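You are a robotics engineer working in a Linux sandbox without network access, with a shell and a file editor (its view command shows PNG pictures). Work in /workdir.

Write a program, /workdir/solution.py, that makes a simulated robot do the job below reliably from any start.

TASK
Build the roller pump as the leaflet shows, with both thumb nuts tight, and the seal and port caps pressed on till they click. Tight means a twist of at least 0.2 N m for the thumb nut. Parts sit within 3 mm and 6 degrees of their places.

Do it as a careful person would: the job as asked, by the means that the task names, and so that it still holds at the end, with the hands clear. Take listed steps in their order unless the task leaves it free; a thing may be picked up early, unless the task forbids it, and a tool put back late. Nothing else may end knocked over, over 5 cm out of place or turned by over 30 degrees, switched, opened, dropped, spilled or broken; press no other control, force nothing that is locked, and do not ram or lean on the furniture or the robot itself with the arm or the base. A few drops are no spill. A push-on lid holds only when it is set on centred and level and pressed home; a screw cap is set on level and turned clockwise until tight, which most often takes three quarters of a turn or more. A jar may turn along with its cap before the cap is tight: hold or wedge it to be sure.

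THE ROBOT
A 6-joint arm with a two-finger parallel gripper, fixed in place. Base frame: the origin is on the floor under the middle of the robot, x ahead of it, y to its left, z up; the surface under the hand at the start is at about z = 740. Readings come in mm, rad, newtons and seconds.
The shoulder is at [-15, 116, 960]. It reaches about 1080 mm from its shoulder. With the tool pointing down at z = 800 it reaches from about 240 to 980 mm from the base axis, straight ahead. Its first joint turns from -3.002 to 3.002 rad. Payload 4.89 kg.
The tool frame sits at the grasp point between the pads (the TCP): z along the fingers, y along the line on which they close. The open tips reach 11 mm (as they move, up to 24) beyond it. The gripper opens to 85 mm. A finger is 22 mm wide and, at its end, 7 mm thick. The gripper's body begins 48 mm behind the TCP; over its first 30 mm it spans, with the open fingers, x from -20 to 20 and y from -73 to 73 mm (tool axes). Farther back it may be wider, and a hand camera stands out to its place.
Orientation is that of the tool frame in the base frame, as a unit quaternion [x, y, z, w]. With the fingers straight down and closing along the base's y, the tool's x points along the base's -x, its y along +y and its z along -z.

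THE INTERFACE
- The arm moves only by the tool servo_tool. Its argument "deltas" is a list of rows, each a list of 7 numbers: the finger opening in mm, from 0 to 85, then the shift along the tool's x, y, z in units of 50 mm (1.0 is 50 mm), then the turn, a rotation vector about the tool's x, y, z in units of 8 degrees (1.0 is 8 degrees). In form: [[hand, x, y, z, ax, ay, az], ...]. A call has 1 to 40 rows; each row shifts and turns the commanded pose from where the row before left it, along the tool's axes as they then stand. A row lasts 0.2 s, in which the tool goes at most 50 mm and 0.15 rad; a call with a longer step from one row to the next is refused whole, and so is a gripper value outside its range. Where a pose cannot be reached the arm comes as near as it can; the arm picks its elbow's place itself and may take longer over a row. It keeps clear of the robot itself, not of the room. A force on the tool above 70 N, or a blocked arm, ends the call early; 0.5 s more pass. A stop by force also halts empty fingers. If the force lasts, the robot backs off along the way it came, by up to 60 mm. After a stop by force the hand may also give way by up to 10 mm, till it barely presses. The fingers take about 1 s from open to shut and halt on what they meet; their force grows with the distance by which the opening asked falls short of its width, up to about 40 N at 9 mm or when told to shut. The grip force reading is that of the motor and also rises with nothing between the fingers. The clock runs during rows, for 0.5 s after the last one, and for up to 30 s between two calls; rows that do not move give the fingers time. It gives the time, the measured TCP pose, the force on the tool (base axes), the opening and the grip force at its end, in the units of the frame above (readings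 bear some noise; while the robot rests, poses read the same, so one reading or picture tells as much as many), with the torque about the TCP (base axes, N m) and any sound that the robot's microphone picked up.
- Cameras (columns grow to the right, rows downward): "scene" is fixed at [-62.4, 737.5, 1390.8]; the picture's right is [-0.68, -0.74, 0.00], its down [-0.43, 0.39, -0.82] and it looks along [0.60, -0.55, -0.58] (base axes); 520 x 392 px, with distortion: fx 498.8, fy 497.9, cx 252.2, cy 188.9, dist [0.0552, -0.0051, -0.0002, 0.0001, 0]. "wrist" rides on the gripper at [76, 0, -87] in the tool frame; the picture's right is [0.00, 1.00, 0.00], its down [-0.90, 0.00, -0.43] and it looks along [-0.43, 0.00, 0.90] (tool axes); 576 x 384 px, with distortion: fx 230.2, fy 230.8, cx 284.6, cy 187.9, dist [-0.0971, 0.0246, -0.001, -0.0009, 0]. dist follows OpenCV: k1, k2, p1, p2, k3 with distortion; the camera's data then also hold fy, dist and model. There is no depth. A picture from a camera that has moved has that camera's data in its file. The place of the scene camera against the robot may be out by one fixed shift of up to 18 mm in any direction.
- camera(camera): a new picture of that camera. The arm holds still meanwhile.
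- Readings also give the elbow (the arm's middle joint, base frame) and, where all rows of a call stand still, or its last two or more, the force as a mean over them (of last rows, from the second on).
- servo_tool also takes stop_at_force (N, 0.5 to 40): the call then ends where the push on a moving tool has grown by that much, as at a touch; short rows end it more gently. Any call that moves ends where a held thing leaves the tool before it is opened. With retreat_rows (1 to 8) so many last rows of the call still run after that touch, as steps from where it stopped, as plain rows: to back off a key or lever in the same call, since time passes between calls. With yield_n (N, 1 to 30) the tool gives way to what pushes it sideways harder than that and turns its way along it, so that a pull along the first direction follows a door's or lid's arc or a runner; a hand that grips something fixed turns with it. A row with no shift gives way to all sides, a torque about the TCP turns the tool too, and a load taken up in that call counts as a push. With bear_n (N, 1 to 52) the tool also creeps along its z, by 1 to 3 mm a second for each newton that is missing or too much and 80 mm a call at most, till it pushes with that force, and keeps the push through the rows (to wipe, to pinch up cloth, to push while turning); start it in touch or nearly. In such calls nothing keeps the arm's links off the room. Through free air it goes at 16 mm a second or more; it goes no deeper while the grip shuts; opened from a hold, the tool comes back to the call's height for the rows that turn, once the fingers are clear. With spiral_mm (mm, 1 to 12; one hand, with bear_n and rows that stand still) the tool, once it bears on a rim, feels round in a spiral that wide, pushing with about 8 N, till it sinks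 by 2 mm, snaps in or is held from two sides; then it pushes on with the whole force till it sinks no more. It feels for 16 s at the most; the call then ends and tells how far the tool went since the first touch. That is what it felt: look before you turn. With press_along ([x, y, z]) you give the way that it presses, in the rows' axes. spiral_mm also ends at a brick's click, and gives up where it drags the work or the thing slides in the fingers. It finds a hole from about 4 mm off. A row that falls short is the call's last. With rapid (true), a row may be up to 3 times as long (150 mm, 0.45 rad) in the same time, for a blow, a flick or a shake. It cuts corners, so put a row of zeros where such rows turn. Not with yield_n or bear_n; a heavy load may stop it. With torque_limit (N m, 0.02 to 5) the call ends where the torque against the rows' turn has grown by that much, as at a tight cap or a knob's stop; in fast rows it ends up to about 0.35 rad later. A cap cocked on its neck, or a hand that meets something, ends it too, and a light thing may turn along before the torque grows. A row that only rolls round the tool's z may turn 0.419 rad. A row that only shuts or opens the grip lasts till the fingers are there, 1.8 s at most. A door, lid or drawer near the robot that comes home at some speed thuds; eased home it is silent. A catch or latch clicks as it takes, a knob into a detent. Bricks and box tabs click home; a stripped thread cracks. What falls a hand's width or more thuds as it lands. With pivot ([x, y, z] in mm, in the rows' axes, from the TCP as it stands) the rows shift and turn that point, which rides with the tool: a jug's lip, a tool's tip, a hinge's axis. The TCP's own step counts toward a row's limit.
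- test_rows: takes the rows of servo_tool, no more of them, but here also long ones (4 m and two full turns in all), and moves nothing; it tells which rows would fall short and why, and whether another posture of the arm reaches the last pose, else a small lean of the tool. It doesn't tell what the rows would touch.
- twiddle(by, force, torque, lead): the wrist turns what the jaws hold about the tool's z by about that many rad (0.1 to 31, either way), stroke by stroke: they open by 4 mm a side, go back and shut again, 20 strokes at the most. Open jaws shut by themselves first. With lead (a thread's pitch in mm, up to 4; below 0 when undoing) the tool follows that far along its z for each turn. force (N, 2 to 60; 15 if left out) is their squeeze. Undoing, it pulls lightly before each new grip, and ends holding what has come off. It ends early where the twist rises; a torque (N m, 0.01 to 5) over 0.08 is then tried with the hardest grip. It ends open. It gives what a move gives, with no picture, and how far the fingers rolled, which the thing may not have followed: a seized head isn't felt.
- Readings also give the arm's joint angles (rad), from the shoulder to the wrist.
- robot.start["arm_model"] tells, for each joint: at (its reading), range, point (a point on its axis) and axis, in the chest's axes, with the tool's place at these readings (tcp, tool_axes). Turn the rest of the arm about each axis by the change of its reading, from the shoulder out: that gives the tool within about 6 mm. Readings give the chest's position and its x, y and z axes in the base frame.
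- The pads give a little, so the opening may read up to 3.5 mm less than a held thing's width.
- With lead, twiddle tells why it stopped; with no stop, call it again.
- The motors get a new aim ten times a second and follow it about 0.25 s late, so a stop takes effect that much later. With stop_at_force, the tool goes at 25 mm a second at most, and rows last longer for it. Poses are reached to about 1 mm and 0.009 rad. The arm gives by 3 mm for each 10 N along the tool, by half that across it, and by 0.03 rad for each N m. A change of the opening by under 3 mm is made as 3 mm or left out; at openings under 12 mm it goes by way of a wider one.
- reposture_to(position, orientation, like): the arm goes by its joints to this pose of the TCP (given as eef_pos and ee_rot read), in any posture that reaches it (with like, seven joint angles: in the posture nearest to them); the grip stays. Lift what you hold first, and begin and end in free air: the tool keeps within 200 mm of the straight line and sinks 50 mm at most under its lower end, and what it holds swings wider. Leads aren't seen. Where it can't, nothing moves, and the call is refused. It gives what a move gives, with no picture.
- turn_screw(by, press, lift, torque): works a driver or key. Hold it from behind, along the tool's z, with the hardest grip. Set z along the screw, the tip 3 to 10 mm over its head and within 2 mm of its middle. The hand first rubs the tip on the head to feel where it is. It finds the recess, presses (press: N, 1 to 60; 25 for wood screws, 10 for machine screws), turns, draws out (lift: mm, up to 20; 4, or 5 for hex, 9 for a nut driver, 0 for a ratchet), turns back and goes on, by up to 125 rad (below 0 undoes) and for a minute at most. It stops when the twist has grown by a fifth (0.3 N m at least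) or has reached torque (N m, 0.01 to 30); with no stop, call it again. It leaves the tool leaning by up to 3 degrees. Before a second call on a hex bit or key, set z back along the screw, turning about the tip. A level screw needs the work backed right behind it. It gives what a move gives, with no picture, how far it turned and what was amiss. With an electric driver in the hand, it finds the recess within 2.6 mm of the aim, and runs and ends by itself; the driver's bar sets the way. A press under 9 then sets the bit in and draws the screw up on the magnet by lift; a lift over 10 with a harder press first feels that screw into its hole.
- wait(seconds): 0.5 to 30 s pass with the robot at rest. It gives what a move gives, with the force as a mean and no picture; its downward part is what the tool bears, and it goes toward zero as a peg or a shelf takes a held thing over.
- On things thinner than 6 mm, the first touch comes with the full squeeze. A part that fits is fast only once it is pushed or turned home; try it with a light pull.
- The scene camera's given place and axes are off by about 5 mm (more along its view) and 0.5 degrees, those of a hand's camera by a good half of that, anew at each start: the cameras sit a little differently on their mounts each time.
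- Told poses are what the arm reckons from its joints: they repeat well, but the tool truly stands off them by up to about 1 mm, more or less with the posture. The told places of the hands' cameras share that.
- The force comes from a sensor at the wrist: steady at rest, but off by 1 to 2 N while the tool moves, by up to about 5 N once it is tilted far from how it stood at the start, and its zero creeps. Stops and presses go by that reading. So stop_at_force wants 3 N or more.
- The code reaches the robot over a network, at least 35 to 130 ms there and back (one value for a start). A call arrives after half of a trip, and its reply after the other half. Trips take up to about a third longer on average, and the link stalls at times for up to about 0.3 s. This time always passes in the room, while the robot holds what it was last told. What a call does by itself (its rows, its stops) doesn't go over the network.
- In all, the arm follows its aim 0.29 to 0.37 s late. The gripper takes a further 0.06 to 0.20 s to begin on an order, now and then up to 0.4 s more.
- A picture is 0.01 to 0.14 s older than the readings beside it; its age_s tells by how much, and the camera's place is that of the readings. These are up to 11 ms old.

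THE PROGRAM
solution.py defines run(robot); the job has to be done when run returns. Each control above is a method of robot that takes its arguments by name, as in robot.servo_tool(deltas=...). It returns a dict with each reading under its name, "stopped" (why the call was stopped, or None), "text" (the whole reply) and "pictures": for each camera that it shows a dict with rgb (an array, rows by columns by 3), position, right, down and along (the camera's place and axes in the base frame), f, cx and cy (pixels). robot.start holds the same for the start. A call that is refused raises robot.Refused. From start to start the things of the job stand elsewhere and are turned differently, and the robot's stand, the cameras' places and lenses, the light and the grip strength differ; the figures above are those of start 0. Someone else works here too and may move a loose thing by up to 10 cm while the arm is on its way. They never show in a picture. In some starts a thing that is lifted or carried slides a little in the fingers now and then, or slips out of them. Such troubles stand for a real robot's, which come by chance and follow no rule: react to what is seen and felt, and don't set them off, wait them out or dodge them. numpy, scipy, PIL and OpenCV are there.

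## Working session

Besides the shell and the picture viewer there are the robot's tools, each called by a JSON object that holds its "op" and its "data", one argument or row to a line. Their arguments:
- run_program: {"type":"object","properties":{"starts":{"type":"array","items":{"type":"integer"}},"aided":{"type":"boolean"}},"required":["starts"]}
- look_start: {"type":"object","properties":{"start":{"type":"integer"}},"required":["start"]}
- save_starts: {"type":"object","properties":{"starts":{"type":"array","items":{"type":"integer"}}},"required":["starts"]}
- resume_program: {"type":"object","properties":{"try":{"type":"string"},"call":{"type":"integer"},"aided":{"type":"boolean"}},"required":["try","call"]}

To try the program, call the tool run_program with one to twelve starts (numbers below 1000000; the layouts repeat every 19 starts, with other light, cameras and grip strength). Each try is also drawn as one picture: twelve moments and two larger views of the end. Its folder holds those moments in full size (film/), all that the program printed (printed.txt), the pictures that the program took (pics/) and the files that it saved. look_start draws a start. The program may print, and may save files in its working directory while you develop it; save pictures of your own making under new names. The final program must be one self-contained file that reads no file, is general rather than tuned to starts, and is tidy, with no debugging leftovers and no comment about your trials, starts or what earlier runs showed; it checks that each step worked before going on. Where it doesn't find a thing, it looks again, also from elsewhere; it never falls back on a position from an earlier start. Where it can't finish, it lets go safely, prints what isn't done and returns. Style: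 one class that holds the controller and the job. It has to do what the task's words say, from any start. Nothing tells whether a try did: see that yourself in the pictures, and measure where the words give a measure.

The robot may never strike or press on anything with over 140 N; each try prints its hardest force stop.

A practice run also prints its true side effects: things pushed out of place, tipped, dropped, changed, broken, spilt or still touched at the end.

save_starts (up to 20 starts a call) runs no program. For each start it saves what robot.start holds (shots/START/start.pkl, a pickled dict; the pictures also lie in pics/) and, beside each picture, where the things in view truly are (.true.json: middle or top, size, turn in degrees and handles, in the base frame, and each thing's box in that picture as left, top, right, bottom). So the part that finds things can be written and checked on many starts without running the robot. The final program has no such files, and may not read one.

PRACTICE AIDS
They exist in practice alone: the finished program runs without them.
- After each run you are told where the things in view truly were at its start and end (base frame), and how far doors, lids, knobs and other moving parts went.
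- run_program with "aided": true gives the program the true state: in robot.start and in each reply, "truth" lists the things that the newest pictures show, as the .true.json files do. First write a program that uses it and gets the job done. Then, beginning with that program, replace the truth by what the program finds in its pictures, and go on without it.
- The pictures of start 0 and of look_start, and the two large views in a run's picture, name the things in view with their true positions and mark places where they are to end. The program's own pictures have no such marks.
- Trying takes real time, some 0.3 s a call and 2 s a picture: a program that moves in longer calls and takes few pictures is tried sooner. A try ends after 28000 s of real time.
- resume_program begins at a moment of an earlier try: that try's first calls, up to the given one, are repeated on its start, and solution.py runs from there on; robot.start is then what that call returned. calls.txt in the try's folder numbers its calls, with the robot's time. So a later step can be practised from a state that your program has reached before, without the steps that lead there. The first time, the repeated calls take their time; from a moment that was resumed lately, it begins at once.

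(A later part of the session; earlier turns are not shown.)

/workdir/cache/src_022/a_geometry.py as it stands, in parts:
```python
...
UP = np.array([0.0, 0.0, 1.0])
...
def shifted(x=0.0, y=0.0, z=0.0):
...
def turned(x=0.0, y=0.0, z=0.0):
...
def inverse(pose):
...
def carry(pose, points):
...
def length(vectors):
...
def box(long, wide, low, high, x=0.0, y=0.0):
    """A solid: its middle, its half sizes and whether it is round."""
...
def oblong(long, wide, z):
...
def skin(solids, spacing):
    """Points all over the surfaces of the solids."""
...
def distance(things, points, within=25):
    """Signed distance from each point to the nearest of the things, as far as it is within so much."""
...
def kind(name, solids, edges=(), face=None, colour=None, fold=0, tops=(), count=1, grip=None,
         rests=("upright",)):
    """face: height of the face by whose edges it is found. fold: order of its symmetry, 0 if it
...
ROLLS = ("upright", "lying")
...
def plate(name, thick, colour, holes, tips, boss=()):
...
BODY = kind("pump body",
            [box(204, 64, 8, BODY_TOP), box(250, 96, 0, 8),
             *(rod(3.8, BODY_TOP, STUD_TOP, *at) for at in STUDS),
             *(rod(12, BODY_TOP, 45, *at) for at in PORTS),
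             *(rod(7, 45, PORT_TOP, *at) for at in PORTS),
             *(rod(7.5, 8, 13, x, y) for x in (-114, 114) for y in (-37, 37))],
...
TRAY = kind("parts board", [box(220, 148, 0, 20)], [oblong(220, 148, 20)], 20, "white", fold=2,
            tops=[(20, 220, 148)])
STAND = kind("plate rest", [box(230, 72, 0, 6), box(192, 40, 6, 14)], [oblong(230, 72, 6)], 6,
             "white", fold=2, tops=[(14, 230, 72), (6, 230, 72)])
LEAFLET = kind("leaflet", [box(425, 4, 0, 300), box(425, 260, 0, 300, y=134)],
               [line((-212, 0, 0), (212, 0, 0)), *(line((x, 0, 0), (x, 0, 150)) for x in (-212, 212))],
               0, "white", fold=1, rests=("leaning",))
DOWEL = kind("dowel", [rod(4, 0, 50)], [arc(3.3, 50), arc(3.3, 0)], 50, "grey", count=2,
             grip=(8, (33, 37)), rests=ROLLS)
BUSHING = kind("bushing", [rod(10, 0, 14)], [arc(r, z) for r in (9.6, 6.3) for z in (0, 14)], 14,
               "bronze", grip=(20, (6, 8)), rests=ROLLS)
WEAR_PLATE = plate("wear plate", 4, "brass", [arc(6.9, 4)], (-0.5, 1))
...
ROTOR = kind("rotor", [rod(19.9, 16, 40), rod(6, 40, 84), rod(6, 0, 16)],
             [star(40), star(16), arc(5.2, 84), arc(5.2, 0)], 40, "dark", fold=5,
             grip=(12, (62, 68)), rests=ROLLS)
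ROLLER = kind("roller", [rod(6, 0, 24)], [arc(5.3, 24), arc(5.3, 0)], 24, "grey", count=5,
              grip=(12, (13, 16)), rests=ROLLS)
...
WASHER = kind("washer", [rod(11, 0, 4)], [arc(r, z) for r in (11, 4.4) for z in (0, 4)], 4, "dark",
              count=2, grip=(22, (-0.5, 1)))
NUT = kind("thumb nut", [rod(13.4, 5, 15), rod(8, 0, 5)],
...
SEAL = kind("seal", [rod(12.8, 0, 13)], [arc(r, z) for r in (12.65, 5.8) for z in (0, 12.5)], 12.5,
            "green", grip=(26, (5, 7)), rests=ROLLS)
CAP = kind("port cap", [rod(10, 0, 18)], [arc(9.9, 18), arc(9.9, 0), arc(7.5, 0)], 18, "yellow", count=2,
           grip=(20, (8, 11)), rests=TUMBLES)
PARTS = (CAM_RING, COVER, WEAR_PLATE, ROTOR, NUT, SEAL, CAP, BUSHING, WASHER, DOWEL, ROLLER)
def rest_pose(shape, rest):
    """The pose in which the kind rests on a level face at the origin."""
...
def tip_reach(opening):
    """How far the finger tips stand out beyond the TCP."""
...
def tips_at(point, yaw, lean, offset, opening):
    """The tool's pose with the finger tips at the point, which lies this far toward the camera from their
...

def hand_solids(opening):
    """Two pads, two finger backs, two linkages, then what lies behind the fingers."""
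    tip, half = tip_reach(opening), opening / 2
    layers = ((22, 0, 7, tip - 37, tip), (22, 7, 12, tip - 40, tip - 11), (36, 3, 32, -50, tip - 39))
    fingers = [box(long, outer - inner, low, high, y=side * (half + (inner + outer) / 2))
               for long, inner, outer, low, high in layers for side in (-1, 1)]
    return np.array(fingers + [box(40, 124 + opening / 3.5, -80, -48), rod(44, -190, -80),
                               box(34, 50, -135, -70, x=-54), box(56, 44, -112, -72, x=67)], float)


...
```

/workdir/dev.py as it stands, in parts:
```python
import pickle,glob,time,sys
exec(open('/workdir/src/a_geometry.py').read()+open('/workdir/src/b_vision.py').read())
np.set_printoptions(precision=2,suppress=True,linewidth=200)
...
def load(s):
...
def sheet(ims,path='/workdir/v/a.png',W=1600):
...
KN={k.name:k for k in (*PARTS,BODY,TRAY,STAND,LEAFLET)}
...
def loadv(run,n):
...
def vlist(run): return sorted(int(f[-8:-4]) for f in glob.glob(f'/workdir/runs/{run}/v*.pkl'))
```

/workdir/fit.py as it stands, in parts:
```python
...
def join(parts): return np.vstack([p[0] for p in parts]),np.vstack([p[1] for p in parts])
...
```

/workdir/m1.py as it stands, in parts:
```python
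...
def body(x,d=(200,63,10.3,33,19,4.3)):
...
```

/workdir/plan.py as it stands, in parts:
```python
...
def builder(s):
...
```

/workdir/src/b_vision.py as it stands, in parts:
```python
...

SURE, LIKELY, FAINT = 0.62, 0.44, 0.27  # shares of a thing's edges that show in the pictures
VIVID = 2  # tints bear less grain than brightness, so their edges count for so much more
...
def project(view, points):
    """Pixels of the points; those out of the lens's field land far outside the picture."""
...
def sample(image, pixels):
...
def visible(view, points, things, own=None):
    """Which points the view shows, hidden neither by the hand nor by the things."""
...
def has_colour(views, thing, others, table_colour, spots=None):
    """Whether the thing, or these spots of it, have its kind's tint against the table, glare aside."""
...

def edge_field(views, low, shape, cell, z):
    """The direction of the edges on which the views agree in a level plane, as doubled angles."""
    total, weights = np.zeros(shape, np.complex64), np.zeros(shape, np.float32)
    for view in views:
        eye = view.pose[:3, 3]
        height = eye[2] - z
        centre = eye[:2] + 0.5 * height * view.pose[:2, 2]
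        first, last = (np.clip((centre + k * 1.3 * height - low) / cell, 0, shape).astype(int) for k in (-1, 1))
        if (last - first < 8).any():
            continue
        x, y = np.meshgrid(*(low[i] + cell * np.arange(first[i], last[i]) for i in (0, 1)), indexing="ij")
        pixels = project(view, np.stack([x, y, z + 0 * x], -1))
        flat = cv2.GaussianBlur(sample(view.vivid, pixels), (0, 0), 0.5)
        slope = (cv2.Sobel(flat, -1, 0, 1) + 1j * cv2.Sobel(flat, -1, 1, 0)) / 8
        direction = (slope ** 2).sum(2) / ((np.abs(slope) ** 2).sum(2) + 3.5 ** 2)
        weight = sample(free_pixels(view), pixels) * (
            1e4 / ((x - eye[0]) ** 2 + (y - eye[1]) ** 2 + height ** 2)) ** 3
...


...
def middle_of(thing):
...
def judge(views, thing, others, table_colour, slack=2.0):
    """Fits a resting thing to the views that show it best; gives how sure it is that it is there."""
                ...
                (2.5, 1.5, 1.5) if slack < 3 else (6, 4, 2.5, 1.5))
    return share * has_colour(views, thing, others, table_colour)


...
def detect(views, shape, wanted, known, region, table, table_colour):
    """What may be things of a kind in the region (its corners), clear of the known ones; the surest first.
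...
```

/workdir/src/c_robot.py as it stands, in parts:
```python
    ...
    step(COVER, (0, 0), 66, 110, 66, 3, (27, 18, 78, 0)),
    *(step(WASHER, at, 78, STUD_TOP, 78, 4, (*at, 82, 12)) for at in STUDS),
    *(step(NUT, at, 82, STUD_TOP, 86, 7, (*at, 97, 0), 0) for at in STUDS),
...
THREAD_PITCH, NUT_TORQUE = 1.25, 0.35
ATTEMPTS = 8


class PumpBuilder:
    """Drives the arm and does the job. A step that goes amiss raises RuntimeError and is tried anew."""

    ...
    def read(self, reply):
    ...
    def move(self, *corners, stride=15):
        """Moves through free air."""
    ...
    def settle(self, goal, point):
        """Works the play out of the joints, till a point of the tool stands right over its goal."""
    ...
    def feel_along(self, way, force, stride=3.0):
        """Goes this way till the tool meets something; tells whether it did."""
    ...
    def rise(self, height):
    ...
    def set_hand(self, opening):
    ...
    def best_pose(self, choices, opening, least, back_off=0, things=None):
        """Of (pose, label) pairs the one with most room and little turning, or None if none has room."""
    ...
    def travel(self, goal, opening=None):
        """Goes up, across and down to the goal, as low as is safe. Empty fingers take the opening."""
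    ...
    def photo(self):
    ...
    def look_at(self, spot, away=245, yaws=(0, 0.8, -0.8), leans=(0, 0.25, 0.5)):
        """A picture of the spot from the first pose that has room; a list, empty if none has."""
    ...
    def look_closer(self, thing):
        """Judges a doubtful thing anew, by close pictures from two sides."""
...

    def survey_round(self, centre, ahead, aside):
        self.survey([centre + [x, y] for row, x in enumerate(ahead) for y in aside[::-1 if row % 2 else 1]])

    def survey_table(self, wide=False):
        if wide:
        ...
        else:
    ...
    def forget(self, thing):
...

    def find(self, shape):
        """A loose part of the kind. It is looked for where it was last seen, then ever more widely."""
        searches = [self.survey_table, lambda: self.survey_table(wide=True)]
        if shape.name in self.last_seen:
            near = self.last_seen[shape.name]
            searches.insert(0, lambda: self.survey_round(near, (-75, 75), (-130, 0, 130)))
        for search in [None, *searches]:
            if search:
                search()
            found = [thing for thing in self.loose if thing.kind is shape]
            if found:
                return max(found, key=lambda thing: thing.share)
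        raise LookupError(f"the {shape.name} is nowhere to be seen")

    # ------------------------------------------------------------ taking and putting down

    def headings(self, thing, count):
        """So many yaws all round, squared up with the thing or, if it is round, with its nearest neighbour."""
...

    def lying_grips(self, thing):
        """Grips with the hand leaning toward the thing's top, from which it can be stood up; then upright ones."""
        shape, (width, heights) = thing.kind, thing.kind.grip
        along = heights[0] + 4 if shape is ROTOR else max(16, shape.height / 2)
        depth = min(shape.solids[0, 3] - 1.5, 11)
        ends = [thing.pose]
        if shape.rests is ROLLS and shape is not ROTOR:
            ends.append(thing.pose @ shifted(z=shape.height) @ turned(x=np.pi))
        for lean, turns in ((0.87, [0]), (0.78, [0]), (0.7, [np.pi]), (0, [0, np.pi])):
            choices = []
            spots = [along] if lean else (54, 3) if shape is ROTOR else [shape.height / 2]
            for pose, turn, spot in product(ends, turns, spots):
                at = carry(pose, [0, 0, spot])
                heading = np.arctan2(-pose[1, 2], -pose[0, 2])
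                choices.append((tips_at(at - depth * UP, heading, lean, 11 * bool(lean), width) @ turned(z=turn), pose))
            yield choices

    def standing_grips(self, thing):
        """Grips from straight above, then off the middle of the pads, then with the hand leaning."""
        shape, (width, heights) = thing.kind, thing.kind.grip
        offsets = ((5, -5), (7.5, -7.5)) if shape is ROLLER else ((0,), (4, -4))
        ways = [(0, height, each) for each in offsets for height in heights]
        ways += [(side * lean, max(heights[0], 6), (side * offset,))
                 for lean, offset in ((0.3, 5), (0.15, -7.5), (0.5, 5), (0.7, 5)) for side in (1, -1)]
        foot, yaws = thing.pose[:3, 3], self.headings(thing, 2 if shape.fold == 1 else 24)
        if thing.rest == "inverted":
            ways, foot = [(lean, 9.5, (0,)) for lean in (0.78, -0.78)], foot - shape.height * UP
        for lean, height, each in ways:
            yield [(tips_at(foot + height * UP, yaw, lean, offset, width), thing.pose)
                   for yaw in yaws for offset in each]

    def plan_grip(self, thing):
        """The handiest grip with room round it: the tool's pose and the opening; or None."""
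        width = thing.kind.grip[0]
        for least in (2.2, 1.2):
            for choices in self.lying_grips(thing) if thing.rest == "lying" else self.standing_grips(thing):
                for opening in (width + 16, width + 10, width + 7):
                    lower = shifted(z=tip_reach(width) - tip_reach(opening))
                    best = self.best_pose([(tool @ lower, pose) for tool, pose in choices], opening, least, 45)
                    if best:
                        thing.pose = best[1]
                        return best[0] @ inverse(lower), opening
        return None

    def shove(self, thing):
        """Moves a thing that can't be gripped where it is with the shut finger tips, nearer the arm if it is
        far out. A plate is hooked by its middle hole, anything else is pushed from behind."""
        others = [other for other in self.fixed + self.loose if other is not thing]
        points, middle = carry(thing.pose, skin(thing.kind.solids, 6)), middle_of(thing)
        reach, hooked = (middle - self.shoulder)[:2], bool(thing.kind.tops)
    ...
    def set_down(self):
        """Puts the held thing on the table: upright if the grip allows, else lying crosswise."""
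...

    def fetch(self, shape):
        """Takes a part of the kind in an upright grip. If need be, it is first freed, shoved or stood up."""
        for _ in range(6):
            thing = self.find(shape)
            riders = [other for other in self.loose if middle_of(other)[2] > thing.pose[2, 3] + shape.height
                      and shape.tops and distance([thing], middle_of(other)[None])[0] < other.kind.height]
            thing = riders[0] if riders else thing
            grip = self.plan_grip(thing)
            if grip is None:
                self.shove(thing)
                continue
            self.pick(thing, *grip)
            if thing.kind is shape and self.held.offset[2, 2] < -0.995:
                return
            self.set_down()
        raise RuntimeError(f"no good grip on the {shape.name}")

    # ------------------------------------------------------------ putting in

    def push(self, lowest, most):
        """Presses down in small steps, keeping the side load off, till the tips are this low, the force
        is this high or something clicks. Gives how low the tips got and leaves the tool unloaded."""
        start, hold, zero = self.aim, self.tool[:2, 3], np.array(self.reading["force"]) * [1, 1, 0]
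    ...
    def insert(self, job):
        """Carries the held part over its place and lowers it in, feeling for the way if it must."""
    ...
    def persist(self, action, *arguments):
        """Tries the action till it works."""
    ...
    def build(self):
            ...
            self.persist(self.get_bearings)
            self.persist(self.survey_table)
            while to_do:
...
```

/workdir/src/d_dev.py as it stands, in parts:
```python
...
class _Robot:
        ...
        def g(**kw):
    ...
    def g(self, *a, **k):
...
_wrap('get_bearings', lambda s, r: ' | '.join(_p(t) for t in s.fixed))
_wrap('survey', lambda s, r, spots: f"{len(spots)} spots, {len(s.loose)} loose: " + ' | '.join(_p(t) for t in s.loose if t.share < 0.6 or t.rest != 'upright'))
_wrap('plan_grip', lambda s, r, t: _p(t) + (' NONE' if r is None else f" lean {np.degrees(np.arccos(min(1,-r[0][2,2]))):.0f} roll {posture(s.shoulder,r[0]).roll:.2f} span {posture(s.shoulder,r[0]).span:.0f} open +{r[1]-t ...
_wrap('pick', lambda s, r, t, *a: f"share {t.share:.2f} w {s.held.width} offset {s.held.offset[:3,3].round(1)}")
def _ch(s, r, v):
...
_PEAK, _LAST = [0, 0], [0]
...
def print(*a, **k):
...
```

View /workdir/v/a.png

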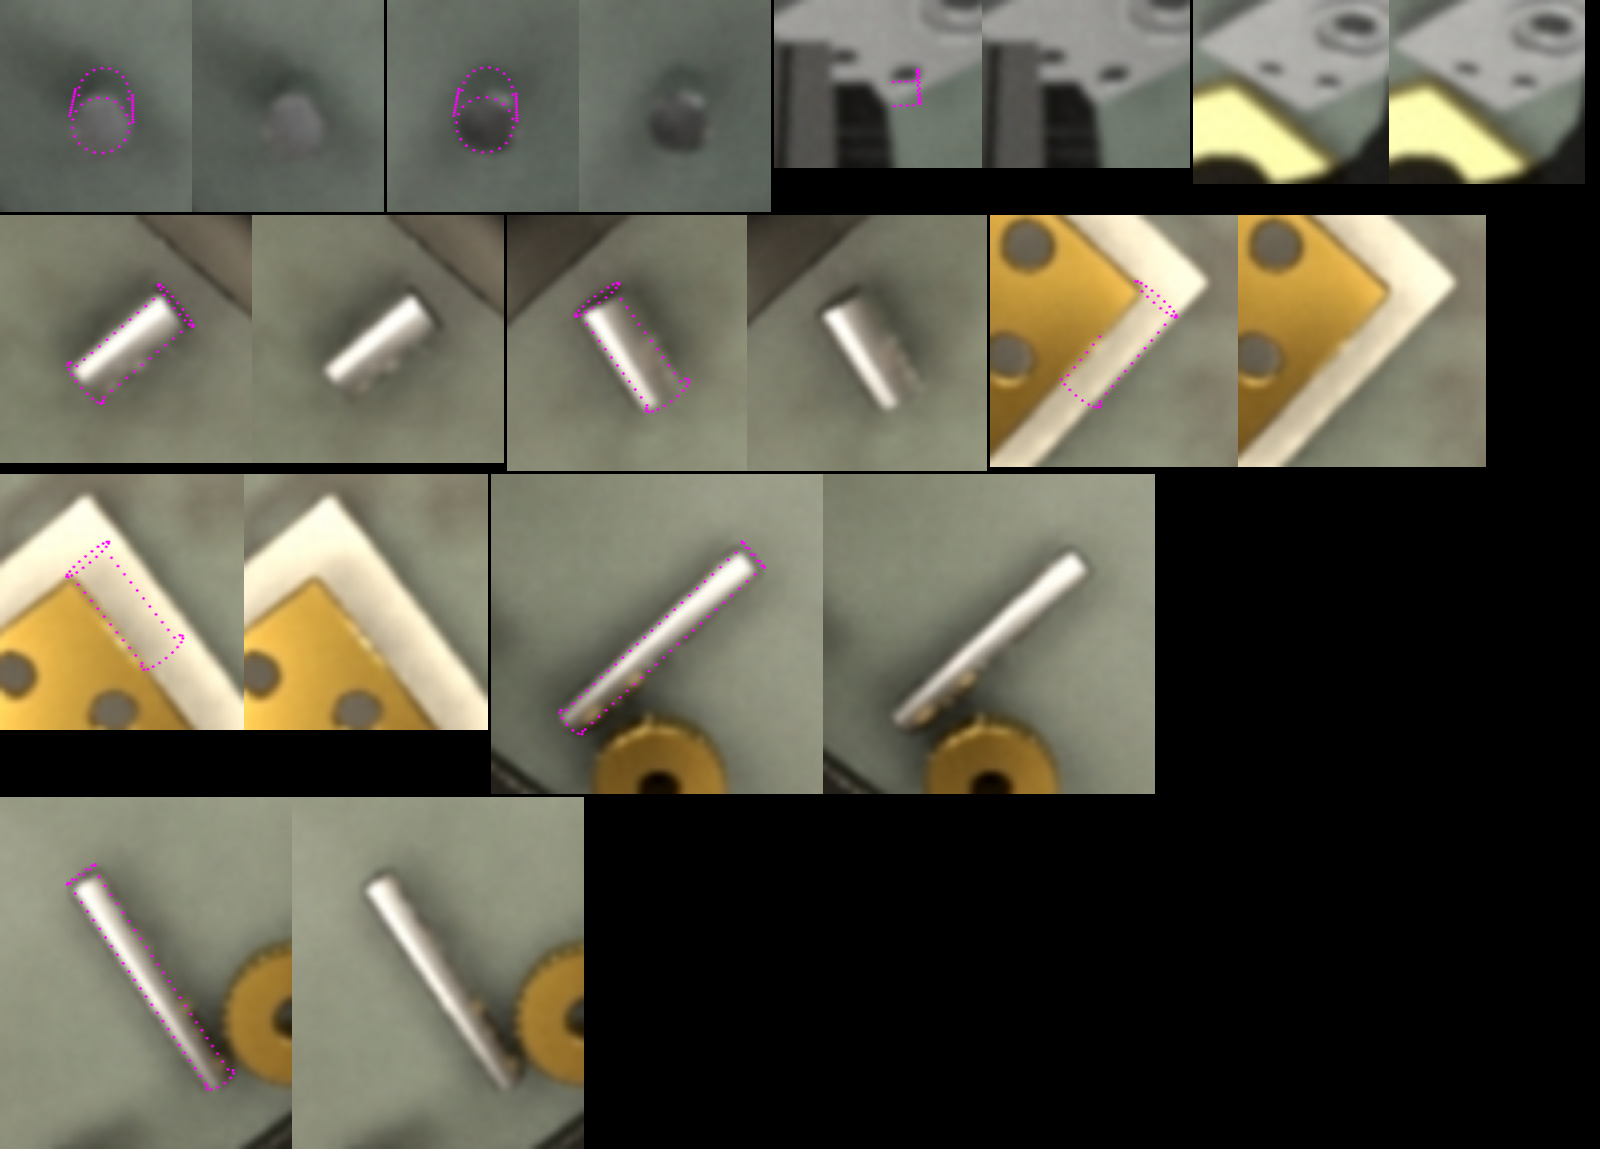

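```bash
cd /workdir && ls v pics 2>/dev/null | head -60; grep -n "leaflet" t*.py m*.py p*.py x.py | head; cat > t11.py <<'E'
from dev import *
# rectified leaflet from the closest views
best=[]
for run in ('022_start0','022_start6','022_start7','022_start12','022_start13'):
    for n in vlist(run):
        d=pickle.load(open(f'runs/{run}/v{n:04d}.pkl','rb')); L=[p for k,p in d['things'] if k=='leaflet']
        if not L: continue
        c=carry(L[0],[0,0,150]); loc=carry(inverse(d['pose']),c)
        if loc[2]>0 and abs(loc[0]/loc[2])<1 and abs(loc[1]/loc[2])<.7: best.append((length(loc),run,n))
best.sort(); print(best[:8])
E
python3 t11.py
```

```text
pics:

v:
a.png
b.png
body.png
l003.png
l006.png
l008.png
leaf0.png
leaf1.png
leaf2.png
p1.png
p2.png
p3.png
scene_0.png
scene_12.png
scene_18.png
scene_6.png
wrist_0.png
wrist_12.png
wrist_18.png
wrist_6.png
[(np.float64(222.75128720500157), '022_start6', 69), (np.float64(239.4572795862914), '022_start6', 71), (np.float64(241.26313240447735), '022_start12', 405), (np.float64(243.53859140973316), '022_start12', 65), (np.float64(250.92099837836543), '022_start13', 444), (np.float64(251.6661196285992), '022_start13', 67), (np.float64(262.32873975869046), '022_start12', 67), (np.float64(321.3814911289157), '022_start13', 65)]
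```

```bash
cd /workdir && cat > t11.py <<'E'
from dev import *
ims=[]
for run,n in (('022_start6',69),('022_start6',71),('022_start12',65),('022_start13',67)):
    v=loadv(run,n); L=[t for t in v.things if t.kind is LEAFLET][0]
    x,z=np.meshgrid(np.arange(-215,215,.55),np.arange(300,0,-.55))
    ims.append(sample(v.image,project(v,carry(L.pose,np.stack([x,0*x-2,z],-1)))).clip(0,255).astype(np.uint8))
sheet(ims)
E
python3 t11.py; python3 -c "
from PIL import Image
for n in ('leaf0','leaf1','leaf2','l003','l006','l008'): print(n,Image.open(f'/workdir/v/{n}.png').size)"
```

```text
leaf0 (1440, 1056)
leaf1 (1440, 1056)
leaf2 (1440, 1056)
l003 (1440, 960)
l006 (1440, 960)
l008 (1440, 960)
```

View /workdir/v/leaf1.png

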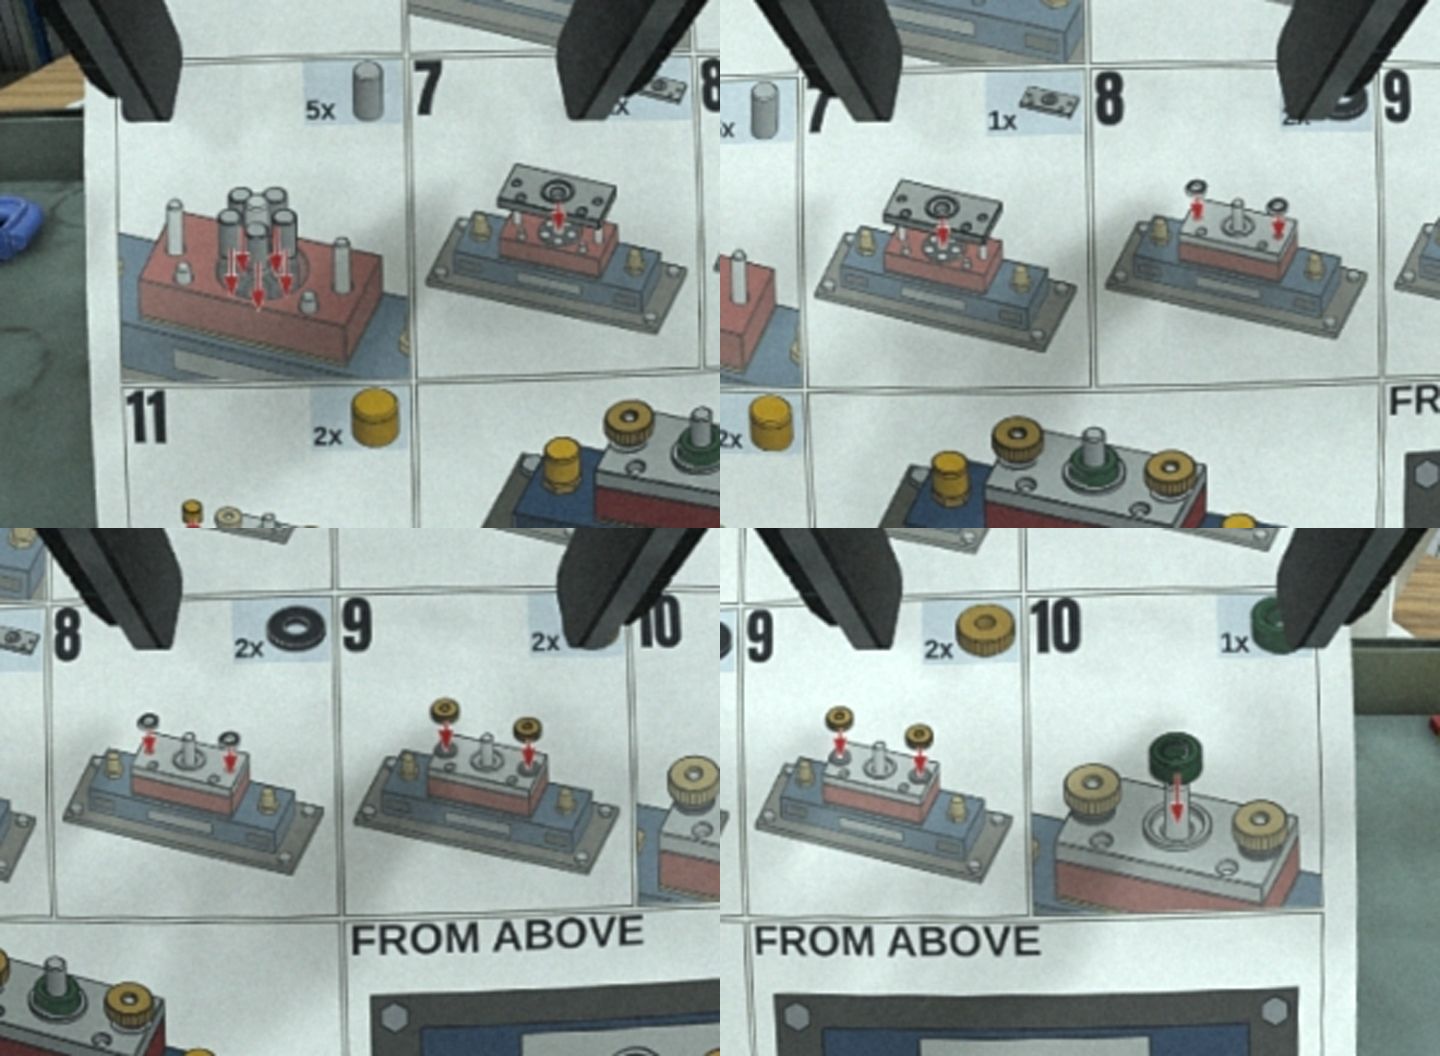

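```bash
cd /workdir && python3 - <<'E'
def sub(p, *pairs):
    s=open(p).read()
    for a,b in pairs:
        assert s.count(a)==1,(s.count(a),a)
        s=s.replace(a,b)
    open(p,'w').write(s)
sub('src/a_geometry.py',
('''STAND = kind("plate rest", [box(230, 72, 0, 6), box(192, 40, 6, 14)], [oblong(230, 72, 6)], 6,
             "white", fold=2, tops=[(14, 230, 72), (6, 230, 72)])''',
'''STAND = kind("plate rest", [box(230, 72, 0, 6), *(box(7.4, 43, 6, 14, x) for x in (-92, -42, 28, 72))],
             [oblong(230, 72, 6)], 6, "white", fold=2, tops=[(14, 230, 72), (6, 230, 72)])'''),
('count=2, grip=(22, (-0.5, 1)))','count=2, grip=(22, (-1.5, 0.3)))'))
sub('src/b_vision.py',
('''def edge_field(''','''def end_contrast(views, thing):
    """How plainly the sheen along a lying rod stops at both its ends, unlike that of some longer edge."""
    radius, long = thing.kind.solids[0, 3], thing.kind.height
    axis = thing.pose[:3, 2]
    across = np.linspace(-0.7, 0.7, 7)[:, None] * np.cross(UP, axis) + 0.6 * UP
    points = thing.pose[:3, 3] + radius * across + np.array([-4, 3, long - 3, long + 4])[:, None, None] * axis
    contrasts = []
    for view in views:
        if visible(view, points.reshape(-1, 3), []).all():
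            shades = sample(view.image, project(view, points)).mean(2)
            contrasts.append(np.abs(shades[[1, 2]] - shades[[0, 3]]).max(1))
    return np.mean(contrasts, 0).min() if contrasts else 0.0


def edge_field('''))
E
cat > t12.py <<'E'
from dev import *
import multiprocessing as mp
def one(s):
    V=load(s); views=V['low']
    m=pickle.load(open(f'cache/map{s}.pkl','rb'))
    return m
import os; print(sorted(os.listdir('cache'))[:50])
E
python3 t12.py; cat t8.py; cat plan.py
```

```text
['det0.pkl', 'det1.pkl', 'det10.pkl', 'det11.pkl', 'det12.pkl', 'det13.pkl', 'det14.pkl', 'det15.pkl', 'det16.pkl', 'det17.pkl', 'det18.pkl', 'det2.pkl', 'det3.pkl', 'det4.pkl', 'det5.pkl', 'det6.pkl', 'det7.pkl', 'det8.pkl', 'det9.pkl', 'map0.pkl', 'map1.pkl', 'map10.pkl', 'map11.pkl', 'map12.pkl', 'map13.pkl', 'map14.pkl', 'map15.pkl', 'map16.pkl', 'map17.pkl', 'map18.pkl', 'map2.pkl', 'map3.pkl', 'map4.pkl', 'map5.pkl', 'map6.pkl', 'map7.pkl', 'map8.pkl', 'map9.pkl', 'src_022']
import dev
from dev import *
dev.VIVID=2; dev.LIKELY=0.36; dev.SURE=2
ims=[]
for s in map(int,sys.argv[2:]):
    V=load(s); _,kn,mount,ref=pickle.load(open(f'cache/det{s}.pkl','rb'))
    for v in V['low']: v.pose=v.told@mount
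    M=pickle.load(open(f'cache/map{s}.pkl','rb')); T=[Record(kind=KN[k],pose=p,rest=r) for k,p,r in M]; b=kn[0][:2,3]
    for K in (ROLLER,DOWEL):
        for t in detect(V['low'],K,2,T,(b-[270,700],b+[330,560]),kn[0][2,3],ref):
            vs=[v for v in sorted(V['low'],key=lambda v:length(v.pose[:3,3]-middle_of(t))) if visible(v,middle_of(t)[None],T)[0]]
            if vs:
                im=draw(vs[0],t,T,k=3,pad=16); cv2.putText(im,f'{s} {t.share:.2f} z{t.pose[2,3]-kn[0][2,3]:.0f}',(2,12),0,.45,(255,255,0),1); ims.append(im)
pickle.dump(ims,open(sys.argv[1],'wb'))
from dev import *
exec(open('/workdir/src/c_robot.py').read())
def builder(s):
    b=PumpBuilder.__new__(PumpBuilder); M=pickle.load(open(f'cache/map{s}.pkl','rb'))
    T=[Record(kind=KN[k],pose=p,rest=r,share=0.8) for k,p,r in M]
    b.fixed=[T[0],T[3],T[1],T[2]]; b.loose=T[4:]; b.body=T[0]; b.table=T[0].pose[2,3]; b.shoulder=np.array([60,0,960.]); b.held=None; b.last_seen={}
    b.tool=shifted(600,100,900)@DOWN; b.aim=b.tool.copy(); b.hand=0
    return b
if __name__=='__main__':
  for s in map(int,sys.argv[1:]):
    b=builder(s); out=[]
    for job in LEAFLET_STEPS:
        t=max([t for t in b.loose if t.kind is job.kind],key=lambda t:t.share); t0=time.time()
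        g=b.plan_grip(t); dt=time.time()-t0
        lean=None if g is None else np.degrees(np.arccos(min(1,-g[0][2,2])))
        if g is None or lean>1 or g[1]-t.kind.grip[0]<16: out.append(f"{t.kind.name} {t.rest if t.rest!='upright' else ''} {carry(inverse(b.body.pose),middle_of(t)).round(0)} "+('NONE' if g is None else f"lean {lean:.0f} +{g[1]-t.kind.grip[0]}")+f" {dt:.0f}s")
        b.forget(t); b.fixed.append(Record(kind=job.kind,pose=b.place_of(job)))
    print(s,' | '.join(out),flush=True)
```

```bash
cd /workdir && cat > t12.py <<'E'
import dev
from dev import *
dev.SURE=2
for s in map(int,sys.argv[1:]):
    V=load(s); _,kn,mount,ref=pickle.load(open(f'cache/det{s}.pkl','rb'))
    for v in V['low']: v.pose=v.told@mount
    M=pickle.load(open(f'cache/map{s}.pkl','rb')); T=[Record(kind=KN[k],pose=p,rest=r) for k,p,r in M]; b=kn[0][:2,3]
    def ec(t):
        others=[o for o in T if o is not t]; spots=carry(t.pose,t.kind.spots)
        vs=sorted(V['low'],key=lambda v:length(v.pose[:3,3]-middle_of(t)))[:7]
        vs=[v for v in vs if visible(v,spots,others).mean()>.3][:3]
        return end_contrast(vs,t)
    out=[f"TRUE {ec(t):.0f}" for t in T if t.rest=='lying' and t.kind is ROLLER]
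    for K in (ROLLER,DOWEL):
        for t in detect(V['low'],K,2,T,(b-[270,700],b+[330,560]),kn[0][2,3],ref):
            if t.share>.33: out.append(f"{K.name[0]} {t.share:.2f} z{t.pose[2,3]-kn[0][2,3]:.0f} "+(f"e{ec(t):.0f}" if t.rest=='lying' else 'UP'))
    print(s,' | '.join(out),flush=True)
E
(python3 t12.py 0 1 2 3 4 5 6 7 8 9 > /tmp/a.txt &  python3 t12.py 10 11 12 13 14 15 16 17 18 > /tmp/b.txt; wait); cat /tmp/a.txt /tmp/b.txt
```

```text
0 r 0.39 z44 e6 | r 0.36 z12 UP | r 0.36 z8 UP | r 0.35 z18 e29 | r 0.34 z-0 UP | r 0.34 z12 e32 | r 0.33 z12 e18 | d 0.52 z10 e12 | d 0.38 z12 e52 | d 0.37 z4 e4 | d 0.33 z42 e0
1 r 0.48 z12 e10 | r 0.40 z6 e16 | r 0.37 z6 e11 | d 0.37 z12 e19 | d 0.37 z10 e57
2 TRUE 106 | r 0.45 z6 e25 | r 0.44 z6 e17 | r 0.40 z14 e14 | r 0.35 z18 e42 | r 0.35 z44 e24 | d 0.50 z38 UP | d 0.44 z10 e19 | d 0.37 z18 e22 | d 0.37 z12 e5 | d 0.37 z12 e2 | d 0.34 z16 e70
3 TRUE 96 | r 0.48 z12 e20 | r 0.46 z12 e18 | r 0.41 z14 e48 | r 0.33 z6 e17 | d 0.54 z18 e6 | d 0.38 z42 e96
4 r 0.38 z21 e104 | r 0.38 z25 e34 | r 0.37 z44 e30 | r 0.36 z27 e26 | r 0.34 z21 e116 | r 0.34 z18 e72 | d 0.36 z4 e18 | d 0.36 z19 e45
5 r 0.40 z13 e9 | r 0.39 z13 e12 | d 0.39 z11 e22 | d 0.37 z11 e4
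6 r 0.44 z27 e14 | r 0.42 z6 e17 | r 0.40 z13 e18 | r 0.36 z13 e9 | r 0.36 z13 e14 | r 0.36 z13 e18 | d 0.47 z11 e45 | d 0.41 z19 e20 | d 0.41 z21 UP | d 0.39 z11 e31 | d 0.38 z21 UP | d 0.38 z23 e9 | d 0.38 z19 e40 | d 0.34 z12 e12 | d 0.33 z11 e41
7 r 0.48 z12 e10 | r 0.42 z6 e6 | r 0.39 z12 e17 | r 0.38 z18 e7 | r 0.38 z12 e29 | r 0.38 z20 e31 | r 0.36 z6 e16 | r 0.33 z18 e30 | d 0.52 z10 e32 | d 0.51 z10 e34 | d 0.35 z10 e27 | d 0.35 z18 e32 | d 0.34 z42 e3
8 r 0.41 z12 e12 | r 0.39 z12 e7 | d 0.41 z10 e24 | d 0.35 z18 e35
9 r 0.46 z12 e31 | r 0.43 z12 e14 | r 0.35 z20 UP | d 0.41 z38 UP | d 0.41 z18 e42 | d 0.39 z10 e27 | d 0.37 z18 e47 | d 0.34 z10 e52 | d 0.33 z18 e34
10 r 0.49 z13 e24 | r 0.45 z6 e21 | r 0.42 z6 e8 | r 0.38 z25 e25 | r 0.36 z18 e31 | r 0.35 z12 UP | r 0.35 z21 e80 | r 0.34 z44 e5 | r 0.34 z13 e9 | d 0.50 z19 e37 | d 0.43 z11 e24
11 r 0.34 z12 e2 | r 0.34 z14 e11 | d 0.46 z38 UP | d 0.42 z10 e61 | d 0.36 z10 e56
12 r 0.54 z13 e16 | r 0.38 z18 e36 | r 0.36 z6 e18 | r 0.34 z44 e50 | r 0.34 z25 e42 | r 0.33 z13 e5 | d 0.51 z11 e20 | d 0.40 z11 e34 | d 0.40 z16 e33 | d 0.34 z8 UP | d 0.34 z25 e30 | d 0.34 z25 e35
13 r 0.44 z44 e28 | r 0.37 z18 e45 | d 0.43 z19 e17 | d 0.42 z16 e0 | d 0.37 z11 e11 | d 0.37 z16 e35 | d 0.36 z11 e59 | d 0.35 z38 UP
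14 r 0.40 z6 e18 | r 0.38 z18 e27 | r 0.38 z12 e12 | r 0.37 z12 e18
15 TRUE 103 | r 0.41 z12 e8 | r 0.41 z6 e11 | r 0.39 z12 e11 | r 0.39 z20 e114 | r 0.37 z12 e21 | r 0.37 z6 e18 | r 0.37 z44 e25 | r 0.35 z12 UP | r 0.34 z14 e4 | d 0.60 z12 e0 | d 0.54 z10 e30 | d 0.48 z18 e39 | d 0.45 z18 e44 | d 0.37 z10 e25 | d 0.36 z12 e48 | d 0.33 z10 e20
16 r 0.43 z6 e10 | r 0.43 z12 e25 | r 0.42 z24 e24 | r 0.41 z18 e24 | r 0.34 z12 e19 | d 0.45 z10 e37 | d 0.38 z18 e34 | d 0.35 z12 e33 | d 0.33 z10 e47
17 r 0.44 z12 e14 | r 0.42 z12 e10 | r 0.40 z20 UP | r 0.38 z12 e28 | r 0.34 z0 UP | r 0.33 z12 e27 | d 0.46 z10 e27 | d 0.45 z0 UP | d 0.41 z18 e44 | d 0.41 z18 e24 | d 0.34 z10 e26 | d 0.34 z12 e25 | d 0.34 z18 e28 | d 0.34 z10 e12 | d 0.34 z10 e36
18 TRUE 109 | r 0.45 z12 e17 | r 0.38 z20 UP | r 0.37 z20 e27 | d 0.50 z10 e34 | d 0.45 z10 e47 | d 0.42 z10 e9
```

```bash
cd /workdir && cat > ed.py <<'E'
def sub(p, *pairs):
    s=open('/workdir/src/'+p+'.py').read()
    for a,b in pairs:
        assert s.count(a)==1,(s.count(a),a)
        s=s.replace(a,b)
    open('/workdir/src/'+p+'.py','w').write(s)
def swap(p, name, new):
    """replace the def of that name (method or function) by new text"""
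    import re
    s=open('/workdir/src/'+p+'.py').read()
    m=re.search(r'^( *)def '+name+r'\(.*?\n(?=\n*(?:\1(?:def|#|@) ?|def |class |# -|[A-Z_]+ ?[=,]|\Z))',s,re.S|re.M)
    s=s[:m.start()]+new.strip('\n')+'\n'+s[m.end():]
    open('/workdir/src/'+p+'.py','w').write(s)
E
python3 - <<'E'
from ed import *
sub('b_vision',
('SURE, LIKELY, FAINT = 0.62, 0.44, 0.27','SURE, LIKELY, FAINT = 0.62, 0.41, 0.27'),
('if contrasts else 0.0','if contrasts else 35.0'),
('''    return share * has_colour(views, thing, others, table_colour)
''','''    if thing.rest == "lying" and thing.kind in (ROLLER, DOWEL):
        share *= min(1.0, 0.4 + end_contrast(views, thing) / 100)
    return share * has_colour(views, thing, others, table_colour)
'''))
swap('c_robot','survey','''
    def still_there(self, thing, views, slack=2):
        """Fits a loose thing to new pictures; it is forgotten if they don't show it."""
        before = thing.pose
        if judge(views, thing, self.all_but(thing), self.table_colour, slack) > FAINT:
            return True
        thing.pose = before
        self.forget(thing)
        return False

    def survey(self, spots, least):
        """Looks at these spots of the table, each time from another side, and takes stock of the parts there."""
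        leaflet = [thing for thing in self.fixed if thing.kind is LEAFLET]
        spots = [spot for spot in spots if distance(leaflet, np.array([[*spot, self.table]]))[0] > -30]
        yaws, self.surveys = np.roll([0, 0.6, -0.6], self.surveys), self.surveys + 1
        views = [view for spot in spots for view in self.look_at(np.r_[spot, self.table], yaws=yaws)]
        if not views:
            return
        region = np.min(spots, 0) - 110, np.max(spots, 0) + 130
        for thing in self.loose:
            if length(middle_of(thing)[:2] - spots).min() < 125:
                self.still_there(thing, views)
        for shape in PARTS:
            known = self.fixed + self.loose
            wanted = shape.count - sum(thing.kind is shape for thing in known)
            found = detect(views, shape, wanted, known, region, self.table, self.table_colour) if wanted else []
            found = [thing for thing in found if sum(length(middle_of(thing) - miss) < 3 for miss in self.misses) < 2]
            for thing in found[:wanted + 3]:
                if thing.share < SURE and sum(other.share > SURE for other in found) < wanted:
                    self.look_closer(thing)
            found = sorted(found[:wanted + 3], key=lambda thing: -thing.share)[:wanted]
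            self.loose += [thing for thing in found if thing.share > least]
''')
swap('c_robot','survey_round','''
    def survey_round(self, centre, ahead, aside, least=LIKELY):
        self.survey([centre + [x, y] for row, x in enumerate(ahead) for y in aside[::-1 if row % 2 else 1]], least)
''')
swap('c_robot','survey_table','''
    def take_stock(self):
        """Surveys the table. The plate rest's wide-set ribs lie under the washers, its close-set ones under the plate."""
        self.survey_round(self.body.pose[:2, 3], *TABLE_GRID)
        for stand in (thing for thing in self.fixed if thing.kind is STAND):
            lead = sum(carry(inverse(stand.pose), middle_of(thing))[0] * (1 if thing.kind is WEAR_PLATE else -1)
                       for thing in self.loose
                       if thing.kind in (WEAR_PLATE, WASHER) and distance([stand], middle_of(thing)[None])[0] < 20)
            stand.pose = stand.pose @ turned(z=np.pi * (lead < 0))

    def all_but(self, thing):
        return [other for other in self.fixed + self.loose if other is not thing]
''')
swap('c_robot','find','''
    def find(self, shape):
        """A loose part of the kind. It is looked for where it was last seen, then ever more widely."""
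        centre = self.body.pose[:2, 3]
        searches = [(centre, *TABLE_GRID), (centre, *TABLE_GRID, FAINT), (centre, *WIDE_GRID, FAINT)]
        if shape.name in self.last_seen:
            searches.insert(0, (self.last_seen[shape.name], *NEAR_GRID))
        for search in [None, *searches]:
            if search:
                self.survey_round(*search)
            found = [thing for thing in self.loose if thing.kind is shape]
            if found:
                return max(found, key=lambda thing: thing.share)
        raise LookupError(f"the {shape.name} is nowhere to be seen")
''')
swap('c_robot','lying_grips','''
    def lying_grips(self, thing):
        """Grips with the hand leaning toward the thing's top, from which it can be stood up; then upright
        ones, by its sides and by its ends. Gives each batch with its width."""
        shape, (width, heights) = thing.kind, thing.kind.grip
        along = heights[0] + 4 if shape is ROTOR else max(16, shape.height / 2)
        middle, depth = shape.height / 2, min(shape.solids[0, 3] - 1.5, 11) * UP
        ends = [thing.pose]
        if shape.rests is ROLLS and shape is not ROTOR:
            ends.append(thing.pose @ shifted(z=shape.height) @ turned(x=np.pi))

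        def grips(spots, lean, offsets, turns, opening=width, swing=0.0):
            return opening, [
                (tips_at(carry(pose, spot * UP) - depth, np.arctan2(-pose[1, 2], -pose[0, 2]) + swing + turn * (not lean),
                         lean, offset, opening) @ turned(z=turn * bool(lean)), pose)
                for pose, spot, offset, turn in product(ends, spots, offsets, turns)]

        yield from (grips([along], lean, [11], [turn]) for lean, turn in ((0.87, 0), (0.78, 0), (0.7, np.pi)))
        for spots in [(54, 3)] if shape is ROTOR else [[middle], [middle / 2, 1.5 * middle], [-2, 2 * middle + 2]]:
            yield grips(spots, 0, [0], [0, np.pi])
        for offsets in [] if shape is ROTOR else ([0], [5, -5], [9, -9]):
            yield grips([middle], 0, offsets, [0, np.pi], shape.height, np.pi / 2)
''')
swap('c_robot','standing_grips','''
    def standing_grips(self, thing):
        """Grips from straight above, then off the middle of the pads, then with the hand leaning."""
        shape, (width, heights) = thing.kind, thing.kind.grip
        offsets = ((5, -5), (7.5, -7.5)) if shape is ROLLER else ((0,), (4, -4))
        ways = [(0, height, each) for each in offsets for height in heights]
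        ways += [(side * lean, max(heights[0], (11 - offset) * np.sin(lean) + 0.6), (side * offset,))
                 for lean, offset in ((0.3, 5), (0.15, -7.5), (0.5, 5), (0.7, 5)) for side in (1, -1)]
        foot, yaws = thing.pose[:3, 3], self.headings(thing, 2 if shape.fold == 1 else 24)
        if thing.rest == "inverted":
            ways, foot = [(lean, 9.5, (0,)) for lean in (0.78, -0.78)], foot - shape.height * UP
        for lean, height, each in ways:
            yield width, [(tips_at(foot + height * UP, yaw, lean, offset, width), thing.pose)
                          for yaw in yaws for offset in each]
''')
swap('c_robot','plan_grip','''
    def plan_grip(self, thing):
        """The handiest grip with room round it: the tool's pose, the width and the opening before; or None."""
        grips = self.lying_grips if thing.rest == "lying" else self.standing_grips
        for least in (2.2, 1.2):
            for (width, choices), spare in product(grips(thing), (16, 10, 7)):
                lower = shifted(z=tip_reach(width) - tip_reach(width + spare))
                best = self.best_pose([(tool @ lower, pose) for tool, pose in choices], width + spare, least, 45)
                if best:
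                    thing.pose = best[1]
                    return best[0] @ inverse(lower), width, width + spare
        return None
''')
swap('c_robot','confirm','@@@')
swap('c_robot','pick','''
    def pick(self, thing, tool, width, opening):
        """Looks at the thing from close by, takes it, checks its width and lifts it."""
        grip = inverse(thing.pose) @ tool
        self.travel(tool @ shifted(z=-45), opening)
        if not self.still_there(thing, [self.photo()], 3):
            self.misses.append(middle_of(thing))
            raise RuntimeError(f"the {thing.kind.name} isn't where it was")
        tool = thing.pose @ grip
        self.move(tool @ shifted(z=-30))
        self.settle(tool @ shifted(z=-30), [0, 0, 24])
        self.feel_along(tool[:3, 2] * (tool[:3, 2] @ (tool[:3, 3] - self.tool[:3, 3])), 7, 5)
        if length(tool[:3, 3] - self.tool[:3, 3]) < 3.5:
            self.set_hand(0)
        self.forget(thing)
        if self.hand or abs(self.reading["opening"] - width) > 2.5:
            self.misses.append(middle_of(thing))
            self.set_hand(opening)
            self.move(tool @ shifted(z=-45))
            raise RuntimeError(f"the fingers missed the {thing.kind.name}")
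        self.held = Record(thing=thing, offset=squared_up(thing, self.tool), width=self.reading["opening"])
        self.rise(20)
''')
swap('c_robot','fetch','''
    def fetch(self, shape):
        """Takes a part of the kind in an upright grip. If need be, it is first freed, shoved or stood up."""
        for _ in range(9):
            wanted = self.find(shape)
            points = carry(wanted.pose, skin(shape.solids, 6))
            near = sorted((other for other in self.loose if other is not wanted and distance([other], points).min() < 22),
                          key=lambda other: distance([other], points).min())
            riders = [other for other in near if shape.tops and distance([wanted], middle_of(other)[None] - 12 * UP)[0] < 3
                      and middle_of(other)[2] > wanted.pose[2, 3] + shape.face]
            for thing in riders[:1] or [wanted, *near]:
                grip = self.plan_grip(thing)
                if grip:
                    self.pick(thing, *grip)
                    if thing is wanted and self.held.offset[2, 2] < -0.995:
                        return
                    self.set_down()
                    break
            else:
                self.shove(riders[0] if riders else wanted)
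        raise RuntimeError(f"no good grip on the {shape.name}")
''')
sub('c_robot',('@@@\n\n',''),
('self.persist(self.survey_table)','self.persist(self.take_stock)'),
('''        others = [other for other in self.fixed + self.loose if other is not thing]
        points, middle''','''        others = self.all_but(thing)
        points, middle'''),
('STUD_TOP, 78, 4, (*at, 82, 12))','STUD_TOP, 79, 4, (*at, 82, 12))'),
('''ATTEMPTS = 8
''','''ATTEMPTS = 8
NEAR_GRID = (-75, 75), (-130, 0, 130)  # spots of a search: how far ahead of its middle, and how far aside
TABLE_GRID = (-185, -25, 135), range(450, -601, -175)
WIDE_GRID = (-230, -100, 50, 200, 330), range(620, -800, -170)
'''))
sub('a_geometry',('''def hand_solids(''','''def squared_up(thing, tool):
    """The thing's pose in the tool's frame once the pads have centred it and laid it flat against them."""
    offset = inverse(tool) @ thing.pose
    axis = offset[:3, 1 if thing.kind.fold == 1 else 2]
    square = axis * ([0, 1, 0] if abs(axis[1]) > 0.7 else [1, 0, 1])
    pivot = shifted(*carry(offset, thing.kind.height / 2 * UP))
    return shifted(y=-pivot[1, 3]) @ pivot @ turned(*np.cross(axis, square)) @ inverse(pivot) @ offset


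def hand_solids('''))
sub('d_dev',("lambda s, r, spots: f\"{len(spots)}","lambda s, r, spots, least: f\"{len(spots)}"),
("open +{r[1]-t.kind.grip[0]}","w {r[1]} +{r[2]-r[1]}"),
('f"share {t.share:.2f} w','f"share {_LAST[0]:.2f} w'))
E
python3 build.py dev && sed -n '/def look_closer/,/def shove/p' src/c_robot.py | head -150 | grep -n "def " ; sed -i 's/g\[1\]-t.kind.grip\[0\]/g[2]-g[1]/g' plan.py; cat > t13.py <<'E'
from plan import *
st=pickle.load(open('runs/022_start2/state1.pkl','rb'))
v=loadv('022_start2',146); b=builder(2); b.fixed=[t for t in v.things if t.kind in (BODY,TRAY,STAND)]; b.body=b.fixed[0]; b.loose=[t for t in v.things if t.kind not in (BODY,TRAY,STAND)]
for t in b.loose: t.rest='lying' if abs(t.pose[2,2])<.5 else 'upright'; t.share=.7
d=Record(kind=DOWEL,rest='lying',share=.7,pose=shifted(621,236,739.4)@turned(z=np.radians(83))@rest_pose(DOWEL,'lying'))
b.loose=[t for t in b.loose if not (t.kind is DOWEL and t.rest=='lying')]+[d]
t0=time.time(); g=b.plan_grip(d); print(g and (inverse(d.pose)@g[0]).round(1),g and g[1:],time.time()-t0)
# against the base plate, on the ledge
for name,K,at in (('plate',DOWEL,(20,-52,0)),('ledge',DOWEL,(20,-36,8)),('plate',ROLLER,(-70,-54,0)),('ledge',ROLLER,(20,-38,8)),('plate',SEAL,(-60,59,0)),('plate',BUSHING,(-60,58,0)),('plate',CAP,(-60,58,0)),('plate',ROTOR,(-60,68,0))):
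    d=Record(kind=K,rest='lying',share=.7,pose=b.body.pose@shifted(*at)@rest_pose(K,'lying')); b.loose=[d]
    t0=time.time(); g=b.plan_grip(d); print(name,K.name,g and ((inverse(d.pose)@g[0])[:3,3].round(1),'lean %.0f'%np.degrees(np.arccos(min(1,-g[0][2,2]))),g[1:]),'%.1f'%(time.time()-t0))
E
python3 t13.py
```

```text
1:    def look_closer(self, thing):
7:    def still_there(self, thing, views, slack=2):
16:    def survey(self, spots, least):
39:    def survey_round(self, centre, ahead, aside, least=LIKELY):
42:    def take_stock(self):
51:    def all_but(self, thing):
54:    def forget(self, thing):
58:    def find(self, shape):
74:    def headings(self, thing, count):
82:    def lying_grips(self, thing):
92:        def grips(spots, lean, offsets, turns, opening=width, swing=0.0):
104:    def standing_grips(self, thing):
118:    def plan_grip(self, thing):
130:    def shove(self, thing):
[[  0.    0.    1.  -21.9]
 [  0.    1.   -0.    0. ]
 [ -1.    0.    0.   12.5]
 [  0.    0.    0.    1. ]] (8, 24) 0.22206473350524902
plate dowel None 0.6
ledge dowel (array([-18.5,  -9. ,  25. ]), 'lean 0', (np.float64(50.0), np.float64(66.0))) 0.6
plate roller (array([-19.8,   9. ,  12. ]), 'lean 0', (np.float64(24.0), np.float64(34.0))) 0.3
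ledge roller (array([-19.8,   9. ,  12. ]), 'lean 0', (np.float64(24.0), np.float64(40.0))) 0.3
plate seal (array([-13.4,   5. ,   6.5]), 'lean 0', (np.float64(13.0), np.float64(29.0))) 0.3
plate bushing (array([-15.9,   5. ,   7. ]), 'lean 0', (np.float64(14.0), np.float64(30.0))) 0.3
plate port cap (array([-15.9,   5. ,   9. ]), 'lean 0', (np.float64(18.0), np.float64(34.0))) 0.1
plate rotor (array([-13.4,  -0. ,   3. ]), 'lean 0', (12, 28)) 0.1
```

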